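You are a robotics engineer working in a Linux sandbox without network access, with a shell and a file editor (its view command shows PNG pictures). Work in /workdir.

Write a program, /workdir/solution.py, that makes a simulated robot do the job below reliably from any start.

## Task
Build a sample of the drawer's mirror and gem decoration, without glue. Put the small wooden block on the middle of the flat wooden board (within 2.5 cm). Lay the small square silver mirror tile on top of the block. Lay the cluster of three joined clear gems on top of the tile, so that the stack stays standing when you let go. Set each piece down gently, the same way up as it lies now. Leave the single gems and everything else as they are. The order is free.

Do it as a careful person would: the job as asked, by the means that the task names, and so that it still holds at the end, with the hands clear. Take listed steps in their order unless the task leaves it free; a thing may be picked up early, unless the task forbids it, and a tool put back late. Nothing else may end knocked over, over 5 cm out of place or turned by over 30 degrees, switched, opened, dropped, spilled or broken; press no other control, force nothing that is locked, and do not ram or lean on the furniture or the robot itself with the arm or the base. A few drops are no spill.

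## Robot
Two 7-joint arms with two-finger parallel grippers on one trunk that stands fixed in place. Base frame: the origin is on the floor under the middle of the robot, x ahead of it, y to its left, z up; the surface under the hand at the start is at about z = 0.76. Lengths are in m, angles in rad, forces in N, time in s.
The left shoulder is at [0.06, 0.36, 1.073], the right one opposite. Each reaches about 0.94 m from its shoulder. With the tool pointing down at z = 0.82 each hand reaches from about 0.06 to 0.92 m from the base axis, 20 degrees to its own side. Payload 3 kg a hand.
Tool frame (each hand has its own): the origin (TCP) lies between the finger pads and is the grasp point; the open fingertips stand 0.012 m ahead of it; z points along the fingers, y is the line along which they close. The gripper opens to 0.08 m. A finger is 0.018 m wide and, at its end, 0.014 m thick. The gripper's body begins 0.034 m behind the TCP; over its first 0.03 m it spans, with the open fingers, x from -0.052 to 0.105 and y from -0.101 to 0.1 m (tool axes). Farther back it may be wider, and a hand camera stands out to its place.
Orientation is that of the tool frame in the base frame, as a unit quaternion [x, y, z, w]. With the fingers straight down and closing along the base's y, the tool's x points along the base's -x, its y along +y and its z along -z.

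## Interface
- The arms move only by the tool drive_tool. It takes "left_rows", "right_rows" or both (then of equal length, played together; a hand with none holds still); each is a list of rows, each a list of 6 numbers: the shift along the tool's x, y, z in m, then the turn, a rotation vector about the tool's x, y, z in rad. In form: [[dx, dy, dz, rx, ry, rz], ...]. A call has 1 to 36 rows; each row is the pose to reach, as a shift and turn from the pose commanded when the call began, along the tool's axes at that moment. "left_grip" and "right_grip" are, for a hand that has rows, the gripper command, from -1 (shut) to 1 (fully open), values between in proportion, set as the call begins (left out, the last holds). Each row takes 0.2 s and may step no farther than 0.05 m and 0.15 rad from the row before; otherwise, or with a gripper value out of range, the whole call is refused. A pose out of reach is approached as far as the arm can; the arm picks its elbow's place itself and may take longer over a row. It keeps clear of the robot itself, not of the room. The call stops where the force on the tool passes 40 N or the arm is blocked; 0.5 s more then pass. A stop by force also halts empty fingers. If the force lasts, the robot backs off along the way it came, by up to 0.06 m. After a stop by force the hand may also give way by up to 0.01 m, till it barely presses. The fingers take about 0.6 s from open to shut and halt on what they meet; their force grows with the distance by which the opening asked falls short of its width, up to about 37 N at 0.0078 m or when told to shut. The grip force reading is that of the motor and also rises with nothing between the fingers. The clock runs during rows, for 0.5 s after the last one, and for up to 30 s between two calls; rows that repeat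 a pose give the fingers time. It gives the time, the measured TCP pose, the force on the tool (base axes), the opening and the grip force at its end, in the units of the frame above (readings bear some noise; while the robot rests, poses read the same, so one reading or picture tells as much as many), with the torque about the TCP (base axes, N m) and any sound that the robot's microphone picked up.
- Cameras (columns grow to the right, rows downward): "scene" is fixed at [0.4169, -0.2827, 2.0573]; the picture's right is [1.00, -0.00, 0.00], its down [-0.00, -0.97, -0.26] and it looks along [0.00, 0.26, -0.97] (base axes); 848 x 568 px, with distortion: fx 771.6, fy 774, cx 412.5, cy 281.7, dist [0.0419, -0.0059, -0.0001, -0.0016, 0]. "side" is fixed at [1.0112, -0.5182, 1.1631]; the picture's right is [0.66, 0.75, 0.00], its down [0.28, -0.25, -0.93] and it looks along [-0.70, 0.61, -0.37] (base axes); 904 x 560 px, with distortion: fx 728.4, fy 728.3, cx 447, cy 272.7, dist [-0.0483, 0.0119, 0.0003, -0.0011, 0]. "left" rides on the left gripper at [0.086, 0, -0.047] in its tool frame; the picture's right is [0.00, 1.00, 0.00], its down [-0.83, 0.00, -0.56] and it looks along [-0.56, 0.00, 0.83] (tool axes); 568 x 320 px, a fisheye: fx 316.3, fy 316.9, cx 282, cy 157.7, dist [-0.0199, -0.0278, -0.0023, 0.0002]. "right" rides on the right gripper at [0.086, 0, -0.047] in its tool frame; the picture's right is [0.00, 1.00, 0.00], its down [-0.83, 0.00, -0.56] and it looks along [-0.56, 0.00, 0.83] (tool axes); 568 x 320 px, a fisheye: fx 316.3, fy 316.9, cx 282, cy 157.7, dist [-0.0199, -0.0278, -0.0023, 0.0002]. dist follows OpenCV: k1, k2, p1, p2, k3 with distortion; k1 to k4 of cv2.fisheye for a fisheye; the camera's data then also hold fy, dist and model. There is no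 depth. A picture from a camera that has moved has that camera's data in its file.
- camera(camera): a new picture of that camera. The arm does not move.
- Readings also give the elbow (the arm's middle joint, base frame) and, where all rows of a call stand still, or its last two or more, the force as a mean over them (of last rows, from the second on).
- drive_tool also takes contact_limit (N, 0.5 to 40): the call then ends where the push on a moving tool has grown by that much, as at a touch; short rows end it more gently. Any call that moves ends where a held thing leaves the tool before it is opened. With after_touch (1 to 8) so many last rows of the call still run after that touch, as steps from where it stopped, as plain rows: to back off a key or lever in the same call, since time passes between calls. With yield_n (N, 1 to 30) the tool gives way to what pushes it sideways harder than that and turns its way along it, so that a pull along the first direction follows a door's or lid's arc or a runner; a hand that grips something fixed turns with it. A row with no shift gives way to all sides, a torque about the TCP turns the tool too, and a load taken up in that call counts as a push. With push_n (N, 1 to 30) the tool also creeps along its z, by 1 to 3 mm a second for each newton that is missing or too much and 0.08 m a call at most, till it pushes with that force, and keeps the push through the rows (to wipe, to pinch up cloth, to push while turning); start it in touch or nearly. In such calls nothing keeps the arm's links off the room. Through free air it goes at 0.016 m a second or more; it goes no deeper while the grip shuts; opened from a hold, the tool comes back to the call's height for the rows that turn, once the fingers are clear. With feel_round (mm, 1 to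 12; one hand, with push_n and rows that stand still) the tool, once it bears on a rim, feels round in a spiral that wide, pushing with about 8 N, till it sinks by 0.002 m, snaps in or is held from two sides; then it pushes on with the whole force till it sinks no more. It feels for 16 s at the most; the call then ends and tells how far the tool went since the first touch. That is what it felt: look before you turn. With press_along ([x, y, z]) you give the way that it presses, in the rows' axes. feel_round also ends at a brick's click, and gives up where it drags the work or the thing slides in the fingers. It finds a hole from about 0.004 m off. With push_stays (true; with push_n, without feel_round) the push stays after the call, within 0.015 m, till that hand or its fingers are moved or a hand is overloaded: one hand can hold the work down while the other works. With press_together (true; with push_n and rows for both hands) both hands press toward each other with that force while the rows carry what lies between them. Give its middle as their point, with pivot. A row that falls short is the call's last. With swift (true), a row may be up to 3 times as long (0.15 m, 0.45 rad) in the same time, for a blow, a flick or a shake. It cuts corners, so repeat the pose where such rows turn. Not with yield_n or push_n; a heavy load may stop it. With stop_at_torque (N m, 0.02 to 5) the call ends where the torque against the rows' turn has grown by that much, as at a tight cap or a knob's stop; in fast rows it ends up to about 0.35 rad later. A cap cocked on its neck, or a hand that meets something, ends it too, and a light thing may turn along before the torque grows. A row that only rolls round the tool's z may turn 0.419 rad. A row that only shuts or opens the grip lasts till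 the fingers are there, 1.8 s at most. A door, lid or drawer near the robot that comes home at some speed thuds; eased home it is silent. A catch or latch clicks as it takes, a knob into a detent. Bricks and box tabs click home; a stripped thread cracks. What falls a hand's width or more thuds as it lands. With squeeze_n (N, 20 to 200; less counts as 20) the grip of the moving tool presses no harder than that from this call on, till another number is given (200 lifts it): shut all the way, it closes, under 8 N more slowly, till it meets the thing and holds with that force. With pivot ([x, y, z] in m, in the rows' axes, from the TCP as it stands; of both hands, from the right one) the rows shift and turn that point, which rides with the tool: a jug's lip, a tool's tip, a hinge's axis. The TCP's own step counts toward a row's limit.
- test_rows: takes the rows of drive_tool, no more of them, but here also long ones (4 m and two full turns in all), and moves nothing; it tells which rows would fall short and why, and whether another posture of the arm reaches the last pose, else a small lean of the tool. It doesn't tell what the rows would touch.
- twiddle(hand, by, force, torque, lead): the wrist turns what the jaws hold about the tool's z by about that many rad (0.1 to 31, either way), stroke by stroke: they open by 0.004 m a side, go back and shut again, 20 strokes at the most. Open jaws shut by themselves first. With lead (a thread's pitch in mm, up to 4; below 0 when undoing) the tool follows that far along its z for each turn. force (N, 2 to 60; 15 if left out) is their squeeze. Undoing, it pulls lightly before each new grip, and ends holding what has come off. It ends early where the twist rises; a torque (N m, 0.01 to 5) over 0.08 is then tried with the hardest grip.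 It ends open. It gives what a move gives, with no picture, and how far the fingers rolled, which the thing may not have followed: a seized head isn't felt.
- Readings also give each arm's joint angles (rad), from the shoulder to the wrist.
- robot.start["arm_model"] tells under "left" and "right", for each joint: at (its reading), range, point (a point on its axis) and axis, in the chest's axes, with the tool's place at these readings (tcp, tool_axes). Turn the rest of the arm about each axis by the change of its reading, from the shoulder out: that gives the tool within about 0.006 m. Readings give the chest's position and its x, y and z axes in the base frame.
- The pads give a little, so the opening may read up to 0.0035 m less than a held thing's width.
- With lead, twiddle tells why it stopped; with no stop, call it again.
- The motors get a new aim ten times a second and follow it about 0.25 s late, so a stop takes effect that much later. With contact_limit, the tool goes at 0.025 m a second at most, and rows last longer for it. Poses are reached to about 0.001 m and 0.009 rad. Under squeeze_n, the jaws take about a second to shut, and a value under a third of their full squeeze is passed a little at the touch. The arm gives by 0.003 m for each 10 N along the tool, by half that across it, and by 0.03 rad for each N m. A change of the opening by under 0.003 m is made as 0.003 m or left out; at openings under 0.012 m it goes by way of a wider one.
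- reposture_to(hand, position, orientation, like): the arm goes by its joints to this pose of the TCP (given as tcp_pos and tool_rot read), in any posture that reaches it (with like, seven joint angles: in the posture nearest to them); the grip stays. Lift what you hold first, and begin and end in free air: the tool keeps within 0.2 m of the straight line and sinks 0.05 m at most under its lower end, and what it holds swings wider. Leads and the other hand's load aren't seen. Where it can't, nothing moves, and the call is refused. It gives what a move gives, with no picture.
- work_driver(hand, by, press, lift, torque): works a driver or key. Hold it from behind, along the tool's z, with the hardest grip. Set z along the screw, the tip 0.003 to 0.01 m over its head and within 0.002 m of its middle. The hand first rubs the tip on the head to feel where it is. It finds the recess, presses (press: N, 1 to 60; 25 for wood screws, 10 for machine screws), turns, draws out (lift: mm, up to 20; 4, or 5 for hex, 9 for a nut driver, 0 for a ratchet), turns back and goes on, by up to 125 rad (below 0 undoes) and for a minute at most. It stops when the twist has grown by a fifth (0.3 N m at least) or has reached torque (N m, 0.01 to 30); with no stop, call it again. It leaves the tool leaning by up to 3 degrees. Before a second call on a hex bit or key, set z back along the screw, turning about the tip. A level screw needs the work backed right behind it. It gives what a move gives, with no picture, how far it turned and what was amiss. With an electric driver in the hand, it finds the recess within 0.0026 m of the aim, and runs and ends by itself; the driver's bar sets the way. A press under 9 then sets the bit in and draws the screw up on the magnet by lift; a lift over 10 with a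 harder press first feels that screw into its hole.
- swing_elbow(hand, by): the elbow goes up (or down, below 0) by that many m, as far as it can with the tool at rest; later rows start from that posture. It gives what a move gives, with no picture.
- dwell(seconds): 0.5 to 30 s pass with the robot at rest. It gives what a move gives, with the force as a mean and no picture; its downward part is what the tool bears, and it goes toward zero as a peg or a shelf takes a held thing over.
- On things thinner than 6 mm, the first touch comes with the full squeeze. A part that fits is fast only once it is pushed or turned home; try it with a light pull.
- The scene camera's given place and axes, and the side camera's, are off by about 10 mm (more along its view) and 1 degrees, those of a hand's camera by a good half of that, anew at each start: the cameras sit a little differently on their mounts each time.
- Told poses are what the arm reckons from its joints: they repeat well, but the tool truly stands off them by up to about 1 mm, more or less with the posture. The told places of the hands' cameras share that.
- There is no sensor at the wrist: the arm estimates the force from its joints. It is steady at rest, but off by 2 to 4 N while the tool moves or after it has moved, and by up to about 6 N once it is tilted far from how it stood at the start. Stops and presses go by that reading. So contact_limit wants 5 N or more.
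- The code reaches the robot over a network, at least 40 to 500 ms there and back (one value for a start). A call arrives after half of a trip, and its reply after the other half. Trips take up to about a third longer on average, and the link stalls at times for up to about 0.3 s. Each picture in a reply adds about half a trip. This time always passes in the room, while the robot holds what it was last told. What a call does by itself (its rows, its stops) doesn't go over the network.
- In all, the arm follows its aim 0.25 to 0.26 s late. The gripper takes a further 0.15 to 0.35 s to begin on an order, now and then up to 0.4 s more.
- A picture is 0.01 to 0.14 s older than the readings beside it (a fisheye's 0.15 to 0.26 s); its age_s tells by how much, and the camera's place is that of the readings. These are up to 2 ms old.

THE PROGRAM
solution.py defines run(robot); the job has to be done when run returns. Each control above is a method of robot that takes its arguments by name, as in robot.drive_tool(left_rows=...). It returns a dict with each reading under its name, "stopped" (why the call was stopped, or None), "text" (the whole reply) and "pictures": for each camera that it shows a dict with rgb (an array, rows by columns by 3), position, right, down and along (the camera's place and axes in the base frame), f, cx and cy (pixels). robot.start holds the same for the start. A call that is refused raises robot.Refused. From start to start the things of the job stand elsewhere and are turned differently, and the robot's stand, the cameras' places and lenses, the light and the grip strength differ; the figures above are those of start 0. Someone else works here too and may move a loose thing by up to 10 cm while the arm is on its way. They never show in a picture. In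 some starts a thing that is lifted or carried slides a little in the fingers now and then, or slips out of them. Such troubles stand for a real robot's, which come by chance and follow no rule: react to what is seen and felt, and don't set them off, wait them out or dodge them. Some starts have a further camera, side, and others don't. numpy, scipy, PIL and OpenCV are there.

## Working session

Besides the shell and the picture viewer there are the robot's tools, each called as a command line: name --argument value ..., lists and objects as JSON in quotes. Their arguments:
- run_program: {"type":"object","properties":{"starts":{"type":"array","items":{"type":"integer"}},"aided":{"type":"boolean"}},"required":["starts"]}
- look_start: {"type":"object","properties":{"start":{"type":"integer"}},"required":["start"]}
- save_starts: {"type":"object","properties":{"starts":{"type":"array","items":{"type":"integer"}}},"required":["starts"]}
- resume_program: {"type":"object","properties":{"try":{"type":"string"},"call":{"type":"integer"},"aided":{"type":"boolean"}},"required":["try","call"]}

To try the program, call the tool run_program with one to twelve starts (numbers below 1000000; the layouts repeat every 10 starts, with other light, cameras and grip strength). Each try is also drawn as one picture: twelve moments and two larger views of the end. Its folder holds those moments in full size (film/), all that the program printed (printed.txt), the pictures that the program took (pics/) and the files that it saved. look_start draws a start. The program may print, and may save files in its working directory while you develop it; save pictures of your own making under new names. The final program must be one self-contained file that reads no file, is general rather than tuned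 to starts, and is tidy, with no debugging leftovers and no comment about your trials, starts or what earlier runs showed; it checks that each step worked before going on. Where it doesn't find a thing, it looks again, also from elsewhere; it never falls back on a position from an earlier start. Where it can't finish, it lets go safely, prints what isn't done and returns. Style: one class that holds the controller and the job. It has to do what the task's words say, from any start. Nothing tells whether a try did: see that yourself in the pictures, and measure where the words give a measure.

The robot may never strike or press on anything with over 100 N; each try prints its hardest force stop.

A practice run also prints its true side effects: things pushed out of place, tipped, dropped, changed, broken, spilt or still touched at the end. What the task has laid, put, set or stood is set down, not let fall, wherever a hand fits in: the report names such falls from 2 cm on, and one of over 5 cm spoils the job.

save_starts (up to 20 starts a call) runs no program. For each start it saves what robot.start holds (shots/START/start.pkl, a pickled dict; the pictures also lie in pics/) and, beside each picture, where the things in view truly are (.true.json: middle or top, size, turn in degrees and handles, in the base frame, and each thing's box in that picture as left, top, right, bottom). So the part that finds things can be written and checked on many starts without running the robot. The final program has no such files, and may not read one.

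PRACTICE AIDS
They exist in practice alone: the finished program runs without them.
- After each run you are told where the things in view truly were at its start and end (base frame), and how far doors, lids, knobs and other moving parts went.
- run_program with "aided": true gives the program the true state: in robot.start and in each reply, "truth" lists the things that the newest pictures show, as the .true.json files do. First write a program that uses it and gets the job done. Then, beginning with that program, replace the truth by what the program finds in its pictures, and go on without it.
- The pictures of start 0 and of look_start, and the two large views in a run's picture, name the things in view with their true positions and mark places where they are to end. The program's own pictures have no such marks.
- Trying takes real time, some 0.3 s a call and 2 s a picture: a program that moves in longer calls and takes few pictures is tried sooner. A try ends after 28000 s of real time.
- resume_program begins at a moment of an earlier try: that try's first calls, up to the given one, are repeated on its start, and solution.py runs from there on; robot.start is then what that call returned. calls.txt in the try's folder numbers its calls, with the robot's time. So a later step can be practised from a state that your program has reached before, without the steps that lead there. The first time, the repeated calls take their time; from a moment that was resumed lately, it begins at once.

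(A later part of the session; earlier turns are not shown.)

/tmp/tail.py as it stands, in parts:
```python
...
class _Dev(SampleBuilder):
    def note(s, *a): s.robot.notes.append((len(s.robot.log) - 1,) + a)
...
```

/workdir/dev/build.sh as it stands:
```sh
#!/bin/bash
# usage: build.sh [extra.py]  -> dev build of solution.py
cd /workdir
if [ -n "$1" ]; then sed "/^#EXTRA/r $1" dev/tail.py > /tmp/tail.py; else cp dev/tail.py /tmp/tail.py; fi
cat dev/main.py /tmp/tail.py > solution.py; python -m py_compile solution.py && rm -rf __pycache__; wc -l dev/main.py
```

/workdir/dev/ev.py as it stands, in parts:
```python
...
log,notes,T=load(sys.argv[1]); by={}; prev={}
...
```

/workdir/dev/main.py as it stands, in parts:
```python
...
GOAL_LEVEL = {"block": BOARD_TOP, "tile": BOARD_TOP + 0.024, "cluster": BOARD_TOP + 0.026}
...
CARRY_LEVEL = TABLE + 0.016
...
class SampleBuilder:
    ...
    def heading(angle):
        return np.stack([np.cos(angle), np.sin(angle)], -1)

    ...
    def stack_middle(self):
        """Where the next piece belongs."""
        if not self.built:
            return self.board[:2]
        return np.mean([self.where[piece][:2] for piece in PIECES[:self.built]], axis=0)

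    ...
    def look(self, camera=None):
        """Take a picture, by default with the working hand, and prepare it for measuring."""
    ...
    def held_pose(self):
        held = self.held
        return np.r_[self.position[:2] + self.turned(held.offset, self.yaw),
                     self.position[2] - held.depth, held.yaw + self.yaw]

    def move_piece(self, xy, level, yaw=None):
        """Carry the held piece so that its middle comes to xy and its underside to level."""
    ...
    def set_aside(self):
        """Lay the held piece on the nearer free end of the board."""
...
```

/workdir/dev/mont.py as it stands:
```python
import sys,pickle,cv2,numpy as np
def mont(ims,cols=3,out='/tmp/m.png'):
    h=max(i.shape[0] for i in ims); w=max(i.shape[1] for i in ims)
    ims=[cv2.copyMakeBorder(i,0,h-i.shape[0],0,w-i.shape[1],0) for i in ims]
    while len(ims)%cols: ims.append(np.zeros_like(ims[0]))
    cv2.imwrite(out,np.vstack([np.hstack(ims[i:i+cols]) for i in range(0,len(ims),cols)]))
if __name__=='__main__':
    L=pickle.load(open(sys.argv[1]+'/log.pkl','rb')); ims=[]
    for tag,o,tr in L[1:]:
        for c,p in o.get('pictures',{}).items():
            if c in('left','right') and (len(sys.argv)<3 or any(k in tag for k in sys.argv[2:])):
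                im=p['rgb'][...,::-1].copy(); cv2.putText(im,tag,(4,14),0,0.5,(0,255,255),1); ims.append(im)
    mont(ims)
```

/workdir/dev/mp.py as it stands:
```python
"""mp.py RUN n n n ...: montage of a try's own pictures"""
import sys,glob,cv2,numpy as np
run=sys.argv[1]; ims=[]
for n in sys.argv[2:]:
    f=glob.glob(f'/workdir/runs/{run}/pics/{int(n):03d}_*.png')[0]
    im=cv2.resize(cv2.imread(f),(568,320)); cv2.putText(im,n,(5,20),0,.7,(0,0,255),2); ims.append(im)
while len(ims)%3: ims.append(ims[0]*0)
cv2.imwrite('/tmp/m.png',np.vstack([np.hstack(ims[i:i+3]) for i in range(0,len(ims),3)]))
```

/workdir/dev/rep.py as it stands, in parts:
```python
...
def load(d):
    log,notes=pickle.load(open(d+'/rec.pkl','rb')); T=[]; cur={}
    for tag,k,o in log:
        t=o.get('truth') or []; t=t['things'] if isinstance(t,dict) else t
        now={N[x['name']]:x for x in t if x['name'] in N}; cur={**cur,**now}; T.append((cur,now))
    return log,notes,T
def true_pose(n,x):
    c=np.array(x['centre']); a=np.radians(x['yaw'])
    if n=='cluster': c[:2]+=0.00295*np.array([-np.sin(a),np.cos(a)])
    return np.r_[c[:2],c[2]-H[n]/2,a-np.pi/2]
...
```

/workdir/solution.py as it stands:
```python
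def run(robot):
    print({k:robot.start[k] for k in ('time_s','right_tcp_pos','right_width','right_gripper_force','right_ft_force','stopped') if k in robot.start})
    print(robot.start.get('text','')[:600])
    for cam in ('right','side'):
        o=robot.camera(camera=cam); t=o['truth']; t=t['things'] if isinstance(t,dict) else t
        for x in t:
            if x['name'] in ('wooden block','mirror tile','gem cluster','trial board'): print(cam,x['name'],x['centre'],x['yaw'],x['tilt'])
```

resume_program --try "013_start105" --call 148 --aided true

```text
start 105: the program ran to its end; ended at 235 s after 2 calls; force stops 0; side effects: gem cluster is still touched; gem cluster does not stay where it was left; picture: runs/016_start105/film.png
truly, at the start (base frame, m): wooden block middle [0.438, 0.034, 0.772], turned 166.0 degrees; trial board middle [0.528, -0.058, 0.764], turned -86.0 degrees; mirror tile middle [0.434, -0.253, 0.761], turned 42.0 degrees; gem cluster middle [0.475, 0.146, 0.763], turned 168.0 degrees; clear gem middle [0.728, 0.263, 0.767], turned -137.0 degrees; clear gem middle [0.736, 0.288, 0.767], turned 155.0 degrees; clear gem middle [0.749, 0.247, 0.767], turned -8.0 degrees; white dish middle [0.755, 0.275, 0.773], turned -90.0 degrees; clear gem middle [0.757, 0.271, 0.767], turned -133.0 degrees; clear gem middle [0.764, 0.293, 0.767], turned -67.0 degrees; clear gem middle [0.785, 0.277, 0.767], turned -128.0 degrees; black gem middle [0.732, 0.405, 0.767], turned 67.0 degrees; orange gem middle [0.759, 0.409, 0.767], turned -83.0 degrees; blue dish middle [0.755, 0.425, 0.773], turned -90.0 degrees; orange gem middle [0.73, 0.442, 0.767], turned 91.0 degrees; black gem middle [0.752, 0.431, 0.767], turned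 -136.0 degrees
truly, at the end (base frame, m): wooden block middle [0.522, -0.06, 0.781], turned -180.0 degrees; trial board middle [0.528, -0.058, 0.764], turned -86.0 degrees; mirror tile middle [0.529, -0.061, 0.794], turned 0.0 degrees; gem cluster middle [0.57, -0.036, 0.801], turned -175.0 degrees; white dish middle [0.755, 0.275, 0.773], turned -90.0 degrees; trimmed drawer middle [1.007, -0.05, 0.841], turned -90.0 degrees
{'time_s': 235.1, 'right_tcp_pos': [0.5769, -0.0353, 0.8116], 'right_width': 0.0349, 'right_gripper_force': 19.7, 'right_ft_force': [0.4, 0.6, 2.0], 'stopped': None}
time_s: 235.1
left_tcp_pos: [0.2983, 0.5488, 1.0515]
left_tool_rot: [-0.001, 1.0, 0.0, 0.001]
left_ft_force: [1.8, 0.0, 0.9]
left_torque: [0.07, 0.28, 0.06]
left_width: 0.0799
left_gripper_force: 0.1
left_joint angles: [-0.284, -0.836, -0.367, 2.806, -0.295, 1.15, -0.414]
left_elbow: [-0.124, 0.3369, 1.3421]
right_tcp_pos: [0.5769, -0.0353, 0.8116]
right_tool_rot: [0.003, 1.0, -0.002, -0.002]
right_ft_force: [0.4, 0.6, 2.0]
right_torque: [-0.11, 0.18, 0.1]
right_width: 0.0349
right_gripper_force: 19.7
right_joint angles: [0.426, 0.583, 0.134, 1.974, -0.133, 0.597, 0.656]
right_elbow: [0.276, -
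right wooden block [0.522, -0.06, 0.781] -180.0 0
right trial board [0.528, -0.058, 0.764] -86.0 0
right mirror tile [0.529, -0.061, 0.794] 0.0 0
right gem cluster [0.57, -0.036, 0.801] -175.0 12
side wooden block [0.522, -0.06, 0.781] -180.0 0
side trial board [0.528, -0.058, 0.764] -86.0 0
side mirror tile [0.529, -0.061, 0.794] 0.0 0
side gem cluster [0.57, -0.036, 0.801] -175.0 12
```

resume_program --try "013_start105" --call 149 --aided true

```text
start 105: the program ran to its end; ended at 236 s after 2 calls; force stops 0; side effects: gem cluster tipped; picture: runs/017_start105/film.png
truly, at the start (base frame, m): wooden block middle [0.438, 0.034, 0.772], turned 166.0 degrees; trial board middle [0.528, -0.058, 0.764], turned -86.0 degrees; mirror tile middle [0.434, -0.253, 0.761], turned 42.0 degrees; gem cluster middle [0.475, 0.146, 0.763], turned 168.0 degrees; clear gem middle [0.728, 0.263, 0.767], turned -137.0 degrees; clear gem middle [0.736, 0.288, 0.767], turned 155.0 degrees; clear gem middle [0.749, 0.247, 0.767], turned -8.0 degrees; white dish middle [0.755, 0.275, 0.773], turned -90.0 degrees; clear gem middle [0.757, 0.271, 0.767], turned -133.0 degrees; clear gem middle [0.764, 0.293, 0.767], turned -67.0 degrees; clear gem middle [0.785, 0.277, 0.767], turned -128.0 degrees; black gem middle [0.732, 0.405, 0.767], turned 67.0 degrees; orange gem middle [0.759, 0.409, 0.767], turned -83.0 degrees; blue dish middle [0.755, 0.425, 0.773], turned -90.0 degrees; orange gem middle [0.73, 0.442, 0.767], turned 91.0 degrees; black gem middle [0.752, 0.431, 0.767], turned -136.0 degrees
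truly, at the end (base frame, m): wooden block middle [0.519, -0.061, 0.781], turned -175.0 degrees; trial board middle [0.528, -0.058, 0.764], turned -86.0 degrees; mirror tile middle [0.449, -0.107, 0.761], turned 95.0 degrees; gem cluster middle [0.54, -0.059, 0.785], turned -85.0 degrees; white dish middle [0.755, 0.275, 0.773], turned -90.0 degrees
{'time_s': 236.2, 'right_tcp_pos': [0.5289, -0.0582, 0.8112], 'right_width': 0.031, 'right_gripper_force': 0.2, 'right_ft_force': [1.7, -1.4, 0.4], 'stopped': 'stopped in row 3 (right hand): the held thing left the tool; the commanded pose is now the measured one'}
time_s: 236.2
left_tcp_pos: [0.2984, 0.5488, 1.0515]
left_tool_rot: [-0.001, 1.0, 0.0, 0.001]
left_ft_force: [2.0, 0.2, 0.6]
left_torque: [-0.08, 0.3, -0.08]
left_width: 0.0799
left_gripper_force: 0.1
left_joint angles: [-0.284, -0.834, -0.367, 2.806, -0.293, 1.152, -0.414]
left_elbow: [-0.124, 0.3369, 1.3421]
right_tcp_pos: [0.5289, -0.0582, 0.8112]
right_tool_rot: [-0.002, 1.0, 0.005, 0.0]
right_ft_force: [1.7, -1.4, 0.4]
right_torque: [0.13, 0.29, 0.0]
right_width: 0.031
right_gripper_force: 0.2
right_joint angles: [0.414, 0.471, 0.148, 2.185, -0.126, 0.487, 0.653]
right_elbow: [0.253, -0.2
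right wooden block [0.519, -0.061, 0.781] -175.0 0
right trial board [0.528, -0.058, 0.764] -86.0 0
right mirror tile [0.449, -0.107, 0.761] 95.0 0
right gem cluster [0.54, -0.059, 0.785] -85.0 50
side wooden block [0.519, -0.061, 0.781] -175.0 0
side trial board [0.528, -0.058, 0.764] -86.0 0
side mirror tile [0.449, -0.107, 0.761] 95.0 0
side gem cluster [0.54, -0.059, 0.785] -85.0 50
```

```bash
cd /workdir/dev; cat > t20.py <<'E'
"""true pose of held pieces at the pictures taken while carrying"""
import sys,glob; sys.path.insert(0,'/workdir/dev')
from rep import *
for d in sorted(sum([glob.glob('/workdir/runs/'+p+'*') for p in sys.argv[1:]],[])):
    try: log,notes,T=load(d)
    except Exception: continue
    s=[]
    for i,(tag,k,o) in enumerate(log):
        if 'camera' in k and 'carry' in tag:
            h=k['camera']; p=np.array(o[h+'_tcp_pos']) if h+'_tcp_pos' in o else np.array(log[i-1][2][h+'_tcp_pos'])
            n=min((n for n in T[i][1] if n!='board'),key=lambda n:np.linalg.norm(np.array(T[i][1][n]['centre'])-p)); x=T[i][1][n]
            q=true_pose(n,x); s.append(f"{n[0]}({(q[0]-p[0])*1e3:.0f} {(q[1]-p[1])*1e3:.0f} {(q[2]-p[2])*1e3+(24 if n=='block' else 12):.0f} t{x['tilt']})")
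        if o.get('stopped') and 'left the tool' in o['stopped']: s.append('SLIP:'+tag.split('/')[1]+'/'+tag.split('/')[-2])
    print(d[-12:],' '.join(s))
E
python t20.py 011 012 014; python ev.py ../runs/012_start2 | cut -c1-230
```

```text
s/011_start0 b(-2 0 0 t0) b(-1 0 0 t0) b(-2 -0 0 t0) t(-1 0 -0 t1) c(-1 3 -0 t1)
s/011_start1 b(-2 0 -0 t0) b(-1 -0 1 t1) b(-1 -0 0 t1) SLIP:carry_to_stack/move_piece t(-1 0 0 t1) SLIP:carry_to_stack/move_piece t(-1 -0 0 t1) c(-2 3 0 t0)
s/011_start3 b(-1 -0 1 t0) b(-1 0 1 t0) b(-2 -1 1 t0) SLIP:carry_to_stack/move_piece t(-1 -1 -0 t0) c(-2 -4 1 t1)
s/011_start5 b(-2 -1 1 t1) b(-2 -0 -0 t0) t(-2 1 -1 t0) t(-3 1 -1 t1) c(-3 -2 -1 t1)
s/011_start7 b(-1 -1 -0 t0) b(-1 -0 0 t1) b(-1 -1 -1 t0) t(-2 -1 -1 t1) SLIP:carry_to_stack/move_piece t(-2 0 -1 t1) SLIP:carry_to_stack/move_piece SLIP:carry_to_stack/move_piece c(-2 -3 -1 t0)
s/011_start8 SLIP:carry_block/move_piece b(-1 0 -0 t1) b(-1 0 -0 t0) b(-2 0 -0 t0) t(2 -1 -0 t1) c(-3 -2 1 t2) c(0 -2 -0 t1) c(-1 -3 0 t1)
s/012_start2 b(0 -0 -1 t90) b(1 -0 -1 t90) t(0 -1 1 t1)
s/012_start4 b(8 -1 -6 t13) b(8 0 -7 t13) b(8 0 -7 t13) t(-3 -0 1 t1) c(1 -4 1 t2)
s/012_start6 b(1 -0 -1 t90) b(1 0 -1 t90) t(-1 1 0 t0) c(-0 -2 -1 t0)
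s/012_start9 b(-13 -1 4 t34) b(-12 -0 4 t34) t(-2 1 -1 t1) c(-1 -3 1 t2)
014_start105 SLIP:carry_block/move_piece b(-1 0 0 t0) b(-0 -0 -0 t1) b(-0 -0 0 t0) t(1 -1 1 t0) SLIP:carry_to_stack/move_piece c(-4 -3 0 t1)
22 find b0.68(0 1 0) b0.69(0 0 0) b0.63(1 0 0) b0.71(1 0 0) 
32 pick b0.83(2 0 0) 
40 lay/move_piece/move   |bl 597 123 789 y-117
42 lay/set_opening   |bl 584 134 771 y-141 t90
50 find b0.57(-1 0 1) b0.67(-1 0 1) b0.60(-1 0 1) b0.57(-1 1 1) 
59 pick b0.60(-0 1 1) 
67 carry b0.00(-0 0 1) b0.00(-1 0 1)  |bl 674 28 787 y-90 t90
72 set_down   |bl 674 28 780 y-90 t90
75 see_on_stack b0.63(-2 1 1) b0.75(-1 1 1) 
99 find t0.89(0 -0 0) t0.88(0 -0 0) t0.91(0 -0 0) t0.87(-0 -0 0) 
109 pick t0.48(-1 -0 0) 
117 lay/move_piece/move   |ti 732 -61 776 y59
119 lay/set_opening   |ti 731 -65 761 y68
123 take_stock b0.67(-3 1 1) b0.65(-2 1 1) 
132 find t0.78(-1 1 0) t0.78(-1 1 0) t0.73(-1 0 0) t0.74(-1 1 0) 
142 pick t0.67(-2 -1 0) 
151 lay/move_piece/move   |ti 730 -51 777 y-10
153 lay/set_opening   |ti 728 -58 766 y-19 t24
157 take_stock b0.69(-3 1 1) b0.63(-2 1 1) 
166 find t0.52(1 2 -5) t0.46(1 -0 -5) t0.53(-0 3 -5) t0.54(1 1 -5) 
176 pick t0.61(1 3 -5) 
185 set_aside   |ti 734 8 770 y-16
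191 find t0.92(1 0 0) t0.94(1 1 0) t0.93(1 0 0) t0.83(1 1 0) 
203 pick t0.85(2 -0 0) 
212 lay/move_piece/move   |ti 759 -21 776 y21
214 lay/set_opening   |ti 759 -20 770 y22
218 take_stock b0.62(-2 -0 1) b0.79(-1 -0 1) 
227 find t0.67(2 -0 -9) t0.66(-2 0 0) t0.62(2 -1 -9) t0.69(1 2 -9) t0.60(4 -1 -9) 
238 pick t0.68(3 -1 -9) 
249 take_stock b0.72(-3 -0 1) b0.63(-2 -0 1) 
258 find t0.66(4 -0 -9) t0.65(-0 0 0) t0.63(3 -1 -9) t0.63(1 1 -9) t0.60(4 -1 -9) 
268 pick t0.62(2 -1 -9) 
279 take_stock b0.62(-3 -0 1) b0.65(-3 -0 1) 
288 find t0.67(3 1 -9) t0.66(-1 0 0) t0.64(3 -2 -9) t0.64(1 2 -9) t0.60(4 -0 -9) 
298 pick t0.61(2 0 -9) 
309 take_stock b0.66(-3 -0 1) b0.64(-3 -1 1) 
318 find t0.68(2 -0 -9) t0.68(-2 1 0) t0.62(-1 1 0) t0.67(-1 -0 0) t0.64(-1 -1 0) 
328 pick t0.58(-1 -1 0) 
337 carry t0.00(0 1 -1) b0.49(-3 -0 1)  |ti 670 27 800 y0
342 set_down   |ti 670 28 792 y0
347 see_on_stack t0.76(-3 -1 2) t0.94(-3 0 2) 
352 find c0.75(0 1 0) c0.80(-0 1 0) c0.72(-0 -0 0) c0.72(0 1 0) 
363 pick c0.71(0 1 0) 
372 lay/move_piece/move   |cl 731 82 778 y41
374 lay/set_opening   |cl 733 83 763 y40
378 take_stock t0.80(-1 0 2) t0.89(-0 0 2) 
387 find c0.58(-0 -1 0) c0.57(-0 1 0) c0.60(-1 -1 0) c0.59(-0 1 0) 
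397 pick c0.59(1 2 0) 
406 set_aside   |cl 737 7 772 y42
411 find c0.74(-0 1 0) c0.73(-0 0 0) c0.73(-0 0 0) c0.73(-0 1 0) 
422 pick c0.72(1 0 0) 
431 lay/move_piece/move   |cl 784 8 778 y45
434 let_go   |cl 784 7 768 y44 t18
438 take_stock t0.83(-1 0 2) t0.92(-0 1 2) 
447 find[19] c0.44(-8 7 4) c0.44(-3 2 4) c0.51(-5 1 4) c0.47(-5 1 4) c0.50(-4 2 4) 
487 pick c0.47(-3 1 4)  |cl 787 6 767 y32 t18
500 take_stock t0.85(-1 0 2) t0.91(-0 -0 2) 
509 find[18] c0.47(far) c0.47(-9 4 5) c0.45(-5 4 5) c0.47(-6 2 5) c0.49(-5 2 5) 
548 pick c0.53(-5 0 5) 
557 take_stock t0.85(-1 0 2) t0.88(-0 0 2) 
566 find[53] c0.48(-6 1 5) c0.47(-7 3 5) c0.46(-5 3 5) c0.29(-3 -16 -4) c0.30(-5 -15 -4) 
```

```bash
cd /workdir; sed -i "s/    print(robot.start.get.*//; s/('right','side')/('side',)/" solution.py; python dev/mp.py 013_start105 056 058 063 067 070 074 076 078 081; sed -n 40,75p runs/013_start105/calls.txt | awk '{printf "%s:%s:%s ", $1,$2,substr($4,1,1)}'
```

```text
40:71.7:d 41:73.0:d 42:73.8:d 43:75.2:d 44:75.3:c 45:77.0:d 46:77.0:c 47:81.6:d 48:83.1:d 49:84.8:d 50:84.9:c 51:86.0:d 52:87.8:d 53:87.9:c 54:89.4:d 55:90.3:d 56:90.4:c 57:91.8:d 58:98.3:d 59:98.4:c 60:99.5:d 61:99.6:c 62:103.4:d 63:103.4:c 64:104.6:d 65:104.7:c 66:108.7:d 67:112.9:d 68:116.5:d 69:116.6:c 70:118.2:d 71:119.8:d 72:119.8:c 73:121.0:d 74:122.8:d 75:124.4:d 
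```

resume_program --try "013_start105" --call 109 --aided true

```text
start 105: the program ran to its end; ended at 185 s after 1 calls; force stops 0; side effects: mirror tile is still touched; picture: runs/018_start105/film.png
truly, at the start (base frame, m): wooden block middle [0.438, 0.034, 0.772], turned 166.0 degrees; trial board middle [0.528, -0.058, 0.764], turned -86.0 degrees; mirror tile middle [0.434, -0.253, 0.761], turned 42.0 degrees; gem cluster middle [0.475, 0.146, 0.763], turned 168.0 degrees; clear gem middle [0.728, 0.263, 0.767], turned -137.0 degrees; clear gem middle [0.736, 0.288, 0.767], turned 155.0 degrees; clear gem middle [0.749, 0.247, 0.767], turned -8.0 degrees; white dish middle [0.755, 0.275, 0.773], turned -90.0 degrees; clear gem middle [0.757, 0.271, 0.767], turned -133.0 degrees; clear gem middle [0.764, 0.293, 0.767], turned -67.0 degrees; clear gem middle [0.785, 0.277, 0.767], turned -128.0 degrees; black gem middle [0.732, 0.405, 0.767], turned 67.0 degrees; orange gem middle [0.759, 0.409, 0.767], turned -83.0 degrees; blue dish middle [0.755, 0.425, 0.773], turned -90.0 degrees; orange gem middle [0.73, 0.442, 0.767], turned 91.0 degrees; black gem middle [0.752, 0.431, 0.767], turned -136.0 degrees
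truly, at the end (base frame, m): wooden block middle [0.522, -0.06, 0.781], turned -180.0 degrees; trial board middle [0.528, -0.058, 0.764], turned -86.0 degrees; mirror tile middle [0.57, -0.086, 0.778], turned 0.0 degrees; gem cluster middle [0.475, 0.146, 0.763], turned 168.0 degrees; clear gem middle [0.749, 0.247, 0.767], turned -8.0 degrees; clear gem middle [0.728, 0.263, 0.767], turned -137.0 degrees; clear gem middle [0.757, 0.271, 0.767], turned -133.0 degrees; white dish middle [0.755, 0.275, 0.773], turned -90.0 degrees; clear gem middle [0.736, 0.288, 0.767], turned 155.0 degrees; trimmed drawer middle [1.007, -0.05, 0.841], turned -90.0 degrees; clear gem middle [0.785, 0.277, 0.767], turned -128.0 degrees; clear gem middle [0.764, 0.293, 0.767], turned -67.0 degrees; silicone mat middle [0.805, -0.45, 0.761], turned -90.0 degrees
truly, parts that move: glue gun switch slides from 0 (shut) to 10 (open) mm: 0 at the start, 0 to 0 on the way, 0 at the end; glue gun trigger slides from 0 (shut) to 14 (open) mm: -0 at the start, -0 to -0 on the way, -0 at the end
{'time_s': 184.5, 'right_tcp_pos': [0.5724, -0.086, 0.7881], 'right_width': 0.0238, 'right_gripper_force': 20.7, 'right_ft_force': [-0.8, -0.4, 0.2], 'stopped': None}
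side wooden block [0.522, -0.06, 0.781] -180.0 0
side trial board [0.528, -0.058, 0.764] -86.0 0
side mirror tile [0.571, -0.086, 0.778] 0.0 2
side gem cluster [0.475, 0.146, 0.763] 168.0 0
```

View /tmp/m.png

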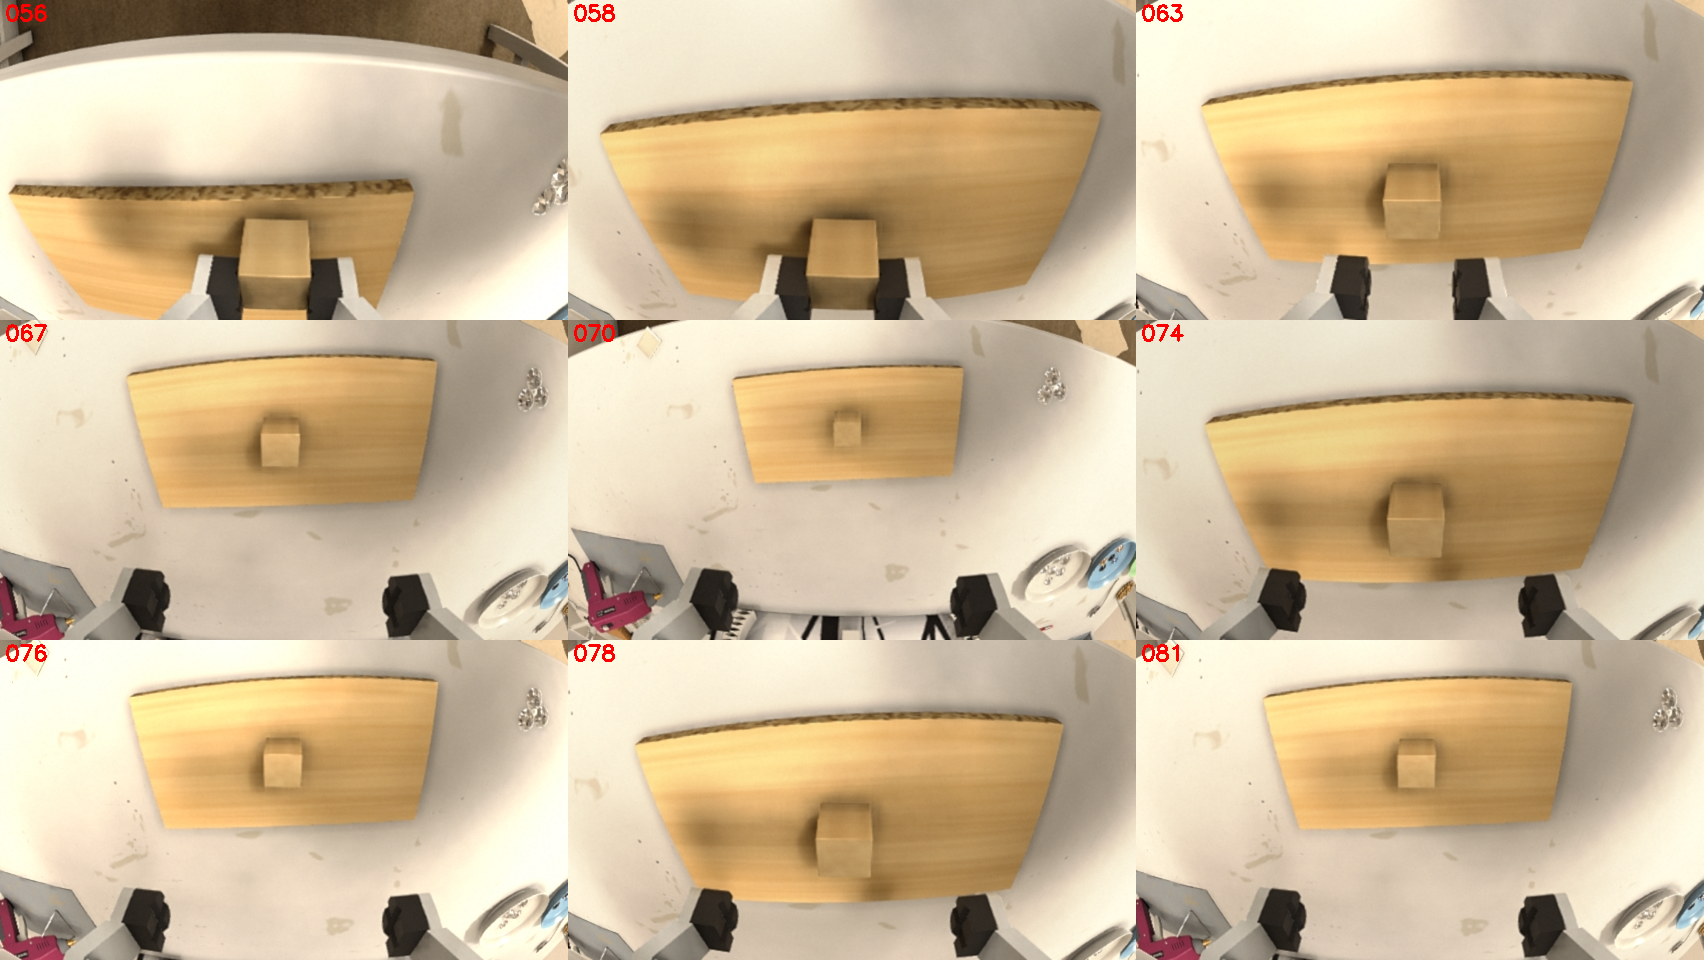

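```bash
cd /workdir/dev; cat > x_hold.py <<'E'
    def grasp_option(s, piece, pose, yaw, shift):
        s.n=getattr(s,'n',Counter()); s.rng=getattr(s,'rng',None) or np.random.default_rng(int(abs(s.robot.start['left_tcp_pos'][0])*1e5))
        if piece!='block' and s.n[piece]<4 and _sys._getframe(1).f_code.co_name=='pick':
            g=super().grasp_option(piece,pose,yaw,shift); g.xy=g.xy+s.heading(yaw)*s.rng.uniform(-.007,.007); return g
        return super().grasp_option(piece,pose,yaw,shift)
    def carry_to_stack(s):
        piece=s.held.piece
        if s.n[piece]>=4: return super().carry_to_stack()
        s.n[piece]+=1
        above=GOAL_LEVEL[piece]+0.012; level=CARRY_LEVEL
        start=s.held_pose()[:2]-s.stack_middle(); side=np.copysign(1,start[1])
        s.move_piece(s.held_pose()[:2],level)
        if start[0]<0.05:
            if abs(start[1])<0.06: s.move_piece(s.stack_middle()+[start[0],0.07*side],level)
            s.move_piece(s.stack_middle()+[0.05,0.07*side],level,0.0)
        for tag,xy,z in (('A',[0.05,0.025*side],level),('H',[0.05,0.025*side],above),('B',[0,0],above)):
            s.move_piece(s.stack_middle()+xy,z,0.0); s.look(); s.note('hold',tag,piece,s.held.yaw,s.held_pose(),s.board.copy(),dict(s.where))
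        s.set_aside(); raise RuntimeError('again')
E
./build.sh dev/x_hold.py; cat off.py
```

```text
1019 dev/main.py
"""offline views of recorded runs"""
import sys,glob,pickle,numpy as np,cv2
sys.path.insert(0,'/workdir/dev')
import main as M
from rep import load,true_pose,err
from mont import mont
np.set_printoptions(precision=2,suppress=True,linewidth=200)
class Fake:
    def camera(s,camera): return s.reply
def views(d,want=lambda tag:True):
    log,notes,T=load(d); r=Fake(); r.start=log[0][2]; b=M.SampleBuilder(r)
    mounts={n[2]:n[4] for n in notes if n[1]=='cal' and n[3]}
    b.mounts=mounts
    for i,(tag,k,o) in enumerate(log):
        if 'time_s' in o: b.readings=o
        if 'camera' in k:
            c=k['camera']
            if c!='scene':
                b.hand=c; b.yaw=(M.Rotation.from_quat(b.reading('tool_rot'))*M.POINT_DOWN.inv()).as_rotvec()[2]
            if want(tag) or 'find_board' in tag:
                r.reply=o; v=b.look(c); t=T[i][0]
                if 'board' in t: b.board=np.r_[t['board']['centre'][:2],np.radians(t['board']['yaw'])]
                if want(tag): yield i,tag,b,v,t,T[i][1]
def draw(b,v,piece,pose,im=None,col=(0,255,0),s=1):
    if im is None: im=cv2.resize(v.lens['rgb'][...,::-1],None,fx=s,fy=s,interpolation=cv2.INTER_CUBIC)
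    for a,c in b.project(v,b.rim_points(piece,pose)).reshape(-1,2,2):
        cv2.line(im,tuple(np.round((a+.5)*s-.5).astype(int).tolist()),tuple(np.round((c+.5)*s-.5).astype(int).tolist()),col,1)
    return im
```

run_program --starts '[40,41,43,45,47,48]' --aided true

```text
start 40: the program ran to its end; ended at 874 s after 604 calls; force stops 0; side effects: none; picture: runs/019_start40/film.png
truly, at the start (base frame, m): wooden block middle [0.64, 0.292, 0.772], turned 8.0 degrees; trial board middle [0.522, 0.038, 0.764], turned -137.0 degrees; mirror tile middle [0.518, -0.268, 0.761], turned 168.0 degrees; gem cluster middle [0.452, 0.213, 0.763], turned 113.0 degrees; clear gem middle [0.728, 0.263, 0.767], turned -137.0 degrees; clear gem middle [0.736, 0.288, 0.767], turned 154.0 degrees; clear gem middle [0.749, 0.247, 0.767], turned -8.0 degrees; black gem middle [0.732, 0.405, 0.767], turned 67.0 degrees; white dish middle [0.755, 0.275, 0.773], turned -90.0 degrees; clear gem middle [0.757, 0.271, 0.767], turned -133.0 degrees; glue gun switch middle [0.805, -0.452, 0.887], slid to 0.0 (shut 0.0, open 0.01); clear gem middle [0.764, 0.293, 0.767], turned -67.0 degrees; orange gem middle [0.73, 0.442, 0.767], turned 91.0 degrees; orange gem middle [0.759, 0.409, 0.767], turned -83.0 degrees; blue dish middle [0.755, 0.425, 0.773], turned -90.0 degrees; black gem middle [0.752, 0.431, 0.767], turned -136.0 degrees
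truly, at the end (base frame, m): wooden block middle [0.522, 0.041, 0.781], turned 0.0 degrees; trial board middle [0.523, 0.042, 0.764], turned -137.0 degrees; mirror tile middle [0.521, 0.041, 0.794], turned -180.0 degrees; gem cluster middle [0.524, 0.042, 0.798], turned 119.0 degrees
truly, parts that move: glue gun switch slides from 0 (shut) to 10 (open) mm: 0 at the start, 0 to 0 on the way, 0 at the end; glue gun trigger slides from 0 (shut) to 14 (open) mm: -0 at the start, -0 to -0 on the way, -0 at the end
Trying again: again.
Trying again: again.
Trying again: again.
Trying again: again.
Trying again: the block was not seen in its place.
Trying again: again.
Trying again: again.
Trying again: again.
Trying again: the fingers missed the cluster.
Trying again: again.
Done: block, tile and cluster stand stacked on the middle of the board.
calls 605 pics 158 cpu 39

start 41: the program ran to its end; ended at 904 s after 545 calls; force stops 0; side effects: none; picture: runs/019_start41/film.png
truly, at the start (base frame, m): wooden block middle [0.539, 0.427, 0.772], turned 133.0 degrees; trial board middle [0.605, 0.137, 0.764], turned -6.0 degrees; mirror tile middle [0.493, -0.065, 0.761], turned -163.0 degrees; gem cluster middle [0.608, 0.257, 0.763], turned -7.0 degrees; clear gem middle [0.728, 0.313, 0.767], turned -137.0 degrees; clear gem middle [0.736, 0.338, 0.767], turned 155.0 degrees; clear gem middle [0.749, 0.297, 0.767], turned -8.0 degrees; white dish middle [0.755, 0.325, 0.773], turned -90.0 degrees; clear gem middle [0.757, 0.321, 0.767], turned -133.0 degrees; black gem middle [0.732, 0.455, 0.767], turned 67.0 degrees; clear gem middle [0.764, 0.343, 0.767], turned -67.0 degrees; orange gem middle [0.73, 0.492, 0.767], turned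 91.0 degrees; orange gem middle [0.759, 0.459, 0.767], turned -83.0 degrees; clear gem middle [0.785, 0.327, 0.767], turned -128.0 degrees; blue dish middle [0.755, 0.475, 0.773], turned -90.0 degrees; black gem middle [0.752, 0.481, 0.767], turned -136.0 degrees
truly, at the end (base frame, m): wooden block middle [0.605, 0.137, 0.781], turned -179.0 degrees; trial board middle [0.606, 0.137, 0.764], turned -6.0 degrees; mirror tile middle [0.604, 0.138, 0.794], turned -180.0 degrees; gem cluster middle [0.605, 0.135, 0.798], turned 1.0 degrees
truly, parts that move: glue gun switch slides from 0 (shut) to 10 (open) mm: 0 at the start, 0 to 0 on the way, 0 at the end
Trying again: the block slipped out of the fingers.
Trying again: the tile slipped out of the fingers.
Trying again: the tile slipped out of the fingers.
Trying again: again.
Trying again: the tile slipped out of the fingers.
Trying again: the fingers missed the cluster.
Trying again: the cluster slipped out of the fingers.
Trying again: again.
Trying again: again.
Trying again: the fingers missed the cluster.
Trying again: again.
Done: block, tile and cluster stand stacked on the middle of the board.
calls 546 pics 140 cpu 37

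start 43: the program ran to its end; ended at 836 s after 549 calls; force stops 0; side effects: none; picture: runs/019_start43/film.png
truly, at the start (base frame, m): wooden block middle [0.636, 0.14, 0.772], turned -166.0 degrees; trial board middle [0.493, -0.04, 0.764], turned -73.0 degrees; mirror tile middle [0.44, -0.484, 0.761], turned -79.0 degrees; gem cluster middle [0.586, 0.114, 0.763], turned 166.0 degrees; clear gem middle [0.728, 0.213, 0.767], turned -137.0 degrees; clear gem middle [0.736, 0.238, 0.767], turned 155.0 degrees; clear gem middle [0.749, 0.197, 0.767], turned -8.0 degrees; white dish middle [0.755, 0.225, 0.773], turned -90.0 degrees; clear gem middle [0.757, 0.221, 0.767], turned -133.0 degrees; clear gem middle [0.764, 0.243, 0.767], turned -67.0 degrees; glue gun switch middle [0.805, -0.502, 0.887], slid to 0.0 (shut 0.0, open 0.01); clear gem middle [0.785, 0.227, 0.767], turned -128.0 degrees; black gem middle [0.732, 0.355, 0.767], turned 67.0 degrees; orange gem middle [0.759, 0.359, 0.767], turned -83.0 degrees; blue dish middle [0.755, 0.375, 0.773], turned -90.0 degrees; orange gem middle [0.73, 0.392, 0.767], turned 91.0 degrees
truly, at the end (base frame, m): wooden block middle [0.492, -0.034, 0.781], turned -179.0 degrees; trial board middle [0.495, -0.032, 0.764], turned -72.0 degrees; mirror tile middle [0.493, -0.034, 0.794], turned -90.0 degrees; gem cluster middle [0.491, -0.029, 0.798], turned -120.0 degrees
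truly, parts that move: glue gun switch slides from 0 (shut) to 10 (open) mm: 0 at the start, 0 to 0 on the way, 0 at the end; glue gun trigger slides from 0 (shut) to 14 (open) mm: -0 at the start, -0 to -0 on the way, -0 at the end
Trying again: the block is no longer where it was.
Trying again: again.
Trying again: again.
Trying again: again.
Trying again: again.
Trying again: the block was not seen in its place.
Trying again: again.
Trying again: again.
Trying again: again.
Trying again: again.
Done: block, tile and cluster stand stacked on the middle of the board.
calls 550 pics 142 cpu 38

start 45: the program ran to its end; ended at 935 s after 553 calls; force stops 1, the hardest at 40 N; side effects: none; picture: runs/019_start45/film.png
truly, at the start (base frame, m): wooden block middle [0.438, 0.034, 0.772], turned 166.0 degrees; trial board middle [0.528, -0.058, 0.764], turned -86.0 degrees; mirror tile middle [0.434, -0.253, 0.761], turned 41.0 degrees; gem cluster middle [0.475, 0.146, 0.763], turned 167.0 degrees; glue gun switch middle [0.805, -0.452, 0.887], slid to 0.0 (shut 0.0, open 0.01); clear gem middle [0.728, 0.263, 0.767], turned -137.0 degrees; clear gem middle [0.749, 0.247, 0.767], turned -8.0 degrees; clear gem middle [0.736, 0.288, 0.767], turned 154.0 degrees; white dish middle [0.755, 0.275, 0.773], turned -90.0 degrees; clear gem middle [0.757, 0.271, 0.767], turned -133.0 degrees; glue stick middle [0.805, -0.502, 0.893], turned -90.0 degrees; clear gem middle [0.764, 0.293, 0.767], turned -67.0 degrees; hot glue gun middle [0.805, -0.478, 0.832], turned 90.0 degrees; clear gem middle [0.785, 0.277, 0.767], turned -128.0 degrees; glue gun trigger middle [0.805, -0.48, 0.808], slid to -0.0 (shut 0.0, open 0.014); silicone mat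 middle [0.805, -0.45, 0.761], turned -90.0 degrees
truly, at the end (base frame, m): wooden block middle [0.526, -0.055, 0.781], turned -180.0 degrees; trial board middle [0.529, -0.054, 0.764], turned -87.0 degrees; mirror tile middle [0.524, -0.054, 0.794], turned 0.0 degrees; gem cluster middle [0.522, -0.053, 0.798], turned -120.0 degrees
truly, parts that move: glue gun switch slides from 0 (shut) to 10 (open) mm: 0 at the start, 0 to 0 on the way, 0 at the end; glue gun trigger slides from 0 (shut) to 14 (open) mm: -0 at the start, -0 to -0 on the way, -0 at the end
Trying again: the board has moved.
Trying again: the tile slipped out of the fingers.
Trying again: again.
Trying again: again.
Trying again: again.
Trying again: again.
Trying again: the fingers missed the cluster.
Trying again: the cluster slipped out of the fingers.
Trying again: again.
Trying again: again.
Done: block, tile and cluster stand stacked on the middle of the board.
calls 554 pics 145 cpu 38

start 47: the program ran to its end; ended at 838 s after 564 calls; force stops 1, the hardest at 40 N; side effects: mirror tile tipped; picture: runs/019_start47/film.png
truly, at the start (base frame, m): wooden block middle [0.58, 0.473, 0.772], turned -15.0 degrees; trial board middle [0.579, -0.064, 0.764], turned -132.0 degrees; mirror tile middle [0.468, -0.327, 0.761], turned -69.0 degrees; gem cluster middle [0.49, 0.17, 0.763], turned -37.0 degrees; clear gem middle [0.728, 0.313, 0.767], turned -137.0 degrees; clear gem middle [0.736, 0.338, 0.767], turned 154.0 degrees; clear gem middle [0.749, 0.297, 0.767], turned -8.0 degrees; white dish middle [0.755, 0.325, 0.773], turned -90.0 degrees; clear gem middle [0.757, 0.321, 0.767], turned -133.0 degrees; clear gem middle [0.764, 0.343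, 0.767], turned -67.0 degrees; clear gem middle [0.785, 0.327, 0.767], turned -128.0 degrees; black gem middle [0.732, 0.455, 0.767], turned 67.0 degrees; orange gem middle [0.759, 0.459, 0.767], turned -83.0 degrees; orange gem middle [0.73, 0.492, 0.767], turned 91.0 degrees; blue dish middle [0.755, 0.475, 0.773], turned -90.0 degrees; black gem middle [0.752, 0.481, 0.767], turned -136.0 degrees
truly, at the end (base frame, m): wooden block middle [0.579, -0.063, 0.781], turned 0.0 degrees; trial board middle [0.58, -0.062, 0.764], turned -131.0 degrees; mirror tile middle [0.575, -0.063, 0.794], turned -89.0 degrees; gem cluster middle [0.579, -0.066, 0.798], turned -64.0 degrees; hot glue gun plug middle [0.51, -0.938, 0.93], turned 180.0 degrees
truly, parts that move: glue gun switch slides from 0 (shut) to 10 (open) mm: 0 at the start, 0 to 0 on the way, 0 at the end; glue gun trigger slides from 0 (shut) to 14 (open) mm: -0 at the start, -0 to -0 on the way, -0 at the end
Trying again: the tile is no longer where it was.
Trying again: the tile slipped out of the fingers.
Trying again: again.
Trying again: again.
Trying again: the tile slipped out of the fingers.
Trying again: the tile slipped out of the fingers.
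Trying again: again.
Trying again: again.
Trying again: again.
Trying again: again.
Done: block, tile and cluster stand stacked on the middle of the board.
calls 565 pics 151 cpu 37

start 48: the program ran to its end; ended at 774 s after 537 calls; force stops 0; side effects: none; picture: runs/019_start48/film.png
truly, at the start (base frame, m): wooden block middle [0.319, 0.321, 0.772], turned -164.0 degrees; trial board middle [0.445, -0.16, 0.764], turned 129.0 degrees; mirror tile middle [0.378, -0.315, 0.761], turned 59.0 degrees; gem cluster middle [0.456, 0.262, 0.763], turned -35.0 degrees; clear gem middle [0.614, 0.243, 0.767], turned -67.0 degrees; white dish middle [0.605, 0.225, 0.773], turned -90.0 degrees; clear gem middle [0.586, 0.238, 0.767], turned 155.0 degrees; clear gem middle [0.607, 0.221, 0.767], turned -133.0 degrees; clear gem middle [0.635, 0.227, 0.767], turned -128.0 degrees; clear gem middle [0.578, 0.213, 0.767], turned -137.0 degrees; clear gem middle [0.599, 0.197, 0.767], turned -8.0 degrees; orange gem middle [0.609, 0.359, 0.767], turned -83.0 degrees; black gem middle [0.582, 0.355, 0.767], turned 67.0 degrees; blue dish middle [0.605, 0.375, 0.773], turned -90.0 degrees; black gem middle [0.629, 0.373, 0.767], turned 165.0 degrees; black gem middle [0.602, 0.381, 0.767], turned -136.0 degrees
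truly, at the end (base frame, m): wooden block middle [0.446, -0.162, 0.781], turned 180.0 degrees; trial board middle [0.447, -0.16, 0.764], turned 129.0 degrees; mirror tile middle [0.446, -0.163, 0.794], turned 90.0 degrees; gem cluster middle [0.447, -0.165, 0.798], turned -1.0 degrees; glue stick middle [0.655, -0.552, 0.893], turned -90.0 degrees; glue gun switch middle [0.655, -0.502, 0.887], slid to 0.0 (shut 0.0, open 0.01); green dish middle [0.605, 0.525, 0.773], turned -90.0 degrees; hot glue gun middle [0.655, -0.528, 0.832], turned 90.0 degrees; orange gem middle [0.58, 0.392, 0.767], turned 91.0 degrees; glue gun trigger middle [0.655, -0.53, 0.808], slid to -0.0 (shut 0.0, open 0.014); black gem middle [0.582, 0.355, 0.767], turned 67.0 degrees; black gem middle [0.602, 0.381, 0.767], turned -136.0 degrees; blue gem middle [0.613, 0.402, 0.767], turned -90.0 degrees
truly, parts that move: glue gun switch slides from 0 (shut) to 10 (open) mm: 0 at the start, 0 to 0 on the way, 0 at the end; glue gun trigger slides from 0 (shut) to 14 (open) mm: -0 at the start, -0 to -0 on the way, -0 at the end
Trying again: again.
Trying again: again.
Trying again: again.
Trying again: again.
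Trying again: again.
Trying again: again.
Trying again: the fingers missed the cluster.
Trying again: again.
Trying again: again.
Done: block, tile and cluster stand stacked on the middle of the board.
calls 538 pics 136 cpu 35
```

```bash
cd /workdir/dev; python t20.py 019 | cut -c1-900; for r in 45 47; do python rep.py ../runs/019_start$r | grep STOP | grep -v 'feel_down' | cut -c1-220; done; python ev.py ../runs/019_start47 0 330| cut -c1-170
```

```text
/019_start40 b(-2 0 1 t1) b(-3 -1 0 t0) b(-2 -0 0 t1) b(1 -0 -0 t0) t(1 -1 1 t1) t(2 -1 -0 t1) SLIP:pick/pick c(-0 2 -1 t1)
/019_start41 SLIP:carry_block/move_piece b(-1 -1 0 t1) b(-1 -0 1 t1) b(-1 -1 1 t1) SLIP:move_piece/move_piece SLIP:move_piece/move_piece SLIP:move_piece/move_piece t(-0 -0 0 t0) SLIP:set_aside/move_piece SLIP:pick/pick c(-1 2 1 t1)
/019_start43 b(-3 0 1 t1) b(-3 1 -0 t1) b(-4 -0 1 t1) t(-2 -1 -0 t2) t(-2 -1 -1 t1) c(-0 3 -0 t1)
/019_start45 b(-1 1 1 t0) b(-1 1 1 t0) b(-2 1 1 t1) SLIP:move_piece/move_piece t(-1 -0 1 t1) SLIP:pick/pick SLIP:move_piece/move_piece c(1 3 1 t0)
/019_start47 b(-1 0 1 t1) b(-1 1 1 t0) b(-1 1 1 t0) SLIP:set_aside/move_piece t(-1 1 -0 t0) SLIP:carry_to_stack/move_piece t(-3 -0 2 t178) c(3 -4 3 t5)
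/019_start48 b(-0 0 -0 t0) b(0 -0 -0 t1) b(0 0 -0 t1) b(0 -0 -0 t1) t(-2 0 -0 t0) c(-2 3 0 t1)
142 move_piece/move r t253.9 [0.5746, -0.0827, 0.7889] w0.0179 g0.1 F-0.8 STOP the held thing left the tool; th
384 pick/set_opening r t657.0 [0.528, 0.0103, 0.7808] w0.0305 g0.0 F0.8 STOP the held thing left the tool; th
416 move_piece/move r t711.0 [0.4968, 0.0061, 0.7877] w0.0336 g0.1 F-2.4 STOP the held thing left the tool; th
489 pick/set_opening r t832.8 [0.5329, 0.0064, 0.7809] w0.0409 g0.0 F0.6 STOP the force on the tool passed its
246 set_aside/move_piece/move r t385.4 [0.535, -0.1143, 0.81] w0.0178 g0.0 F0.0 STOP the held thing left the tool; th
282 carry_to_stack/move_piece/move r t436.4 [0.5783, -0.0644, 0.8115] w0.0218 g0.4 F0.6 STOP the held thing left the tool; th
22 find b0.87(-0 -0 0) b0.87(0 -1 0) b0.87(-1 -0 0) b0.86(0 -0 0) 
32 pick b0.90(1 -0 0) 
40 carry b0.00(1 -0 -1) b0.00(1 -1 -1) b0.00(1 -1 -1)  |bl 578 -64 790 y0
47 set_down   |bl 579 -64 781 y0
50 see_on_stack b0.70(-1 0 0) b0.83(-1 -0 0) 
75 find t0.85(1 -1 0) t0.76(1 -1 0) t0.78(0 -1 0) t0.78(-0 -2 0) 
85 pick t0.16(far)  |ti 446 -387 761 y-56
89 take_stock b0.78(-0 -1 0) b0.71(-2 -1 0) 
97 find t0.73(1 -1 0) t0.71(1 -1 0) t0.69(0 -1 0) t0.73(-0 -1 0) 
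107 pick t0.77(0 -0 0) 
116 lay/move_piece/move   |ti 446 -388 771 y-56 t8
117 let_go   |ti 446 -388 761 y-57
119 take_stock b0.77(-0 -1 0) b0.72(-2 -1 0) 
128 find t0.76(1 -1 0) t0.70(1 -1 0) t0.66(0 -2 0) t0.73(0 -2 0) 
138 pick t0.74(-0 -1 0) 
147 lay/move_piece/move   |ti 622 -90 778 y-90
151 lay/move_piece/move   |ti 620 -90 807 y-90
153 lay/move_piece/move   |ti 572 -65 806 y-90
155 set_aside   |ti 530 -114 770 y-90
164 take_stock b0.77(-1 -1 0) b0.71(-1 -2 0) 
173 find t0.94(-0 -1 0) t0.93(-0 -1 0) t0.92(-0 -1 0) t0.88(-0 -1 0) 
183 pick t0.73(1 -1 0) 
191 lay/move_piece/move   |ti 630 -91 778 y-90
196 lay/move_piece/move   |ti 629 -90 807 y-90
198 lay/move_piece/move   |ti 580 -66 806 y-90
200 set_aside   |ti 623 -16 770 y-90
209 take_stock b0.75(1 -1 0) b0.71(-2 -1 0) 
218 find t0.83(-0 -1 0) t0.97(-1 -1 0) t0.91(-1 -1 0) t0.84(-0 -1 0) 
228 pick t0.73(-0 -1 0) 
236 lay/move_piece/move   |ti 629 -39 779 y-90
241 lay/move_piece/move   |ti 629 -41 806 y-90
243 lay/move_piece/move   |ti 579 -65 806 y-90
245 set_aside STOP  |ti 539 -134 770 y-96
249 take_stock b0.78(-0 -1 0) b0.72(-1 -2 0) 
258 find t0.96(0 1 0) t0.93(-0 -1 0) t0.90(-0 -1 0) t0.88(-0 -1 0) 
268 pick t0.73(1 -1 0) 
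277 carry t0.00(1 -1 0) b0.67(0 -2 0) STOP  |ti 590 -71 794 y-90 t21
283 let_go   |ti 615 -63 770 y-98 t180
285 take_stock[7] t0.37(far) t0.36(far) t0.42(far) b0.81(0 -2 0) b0.78(-0 -2 0) 
303 see_on_stack t0.54(far) t0.38(far) t0.36(far) t0.42(far) 
311 find t0.96(-1 -2 0) t0.99(-0 -1 0) t0.94(-0 -1 0) t0.92(0 -1 0) 
321 pick t0.68(3 -1 0)  |ti 615 -63 772 y-112 t178
330 carry t0.00(5 0 -2) b0.59(-0 -1 0)  |ti 574 -66 802 y-89 t178
```

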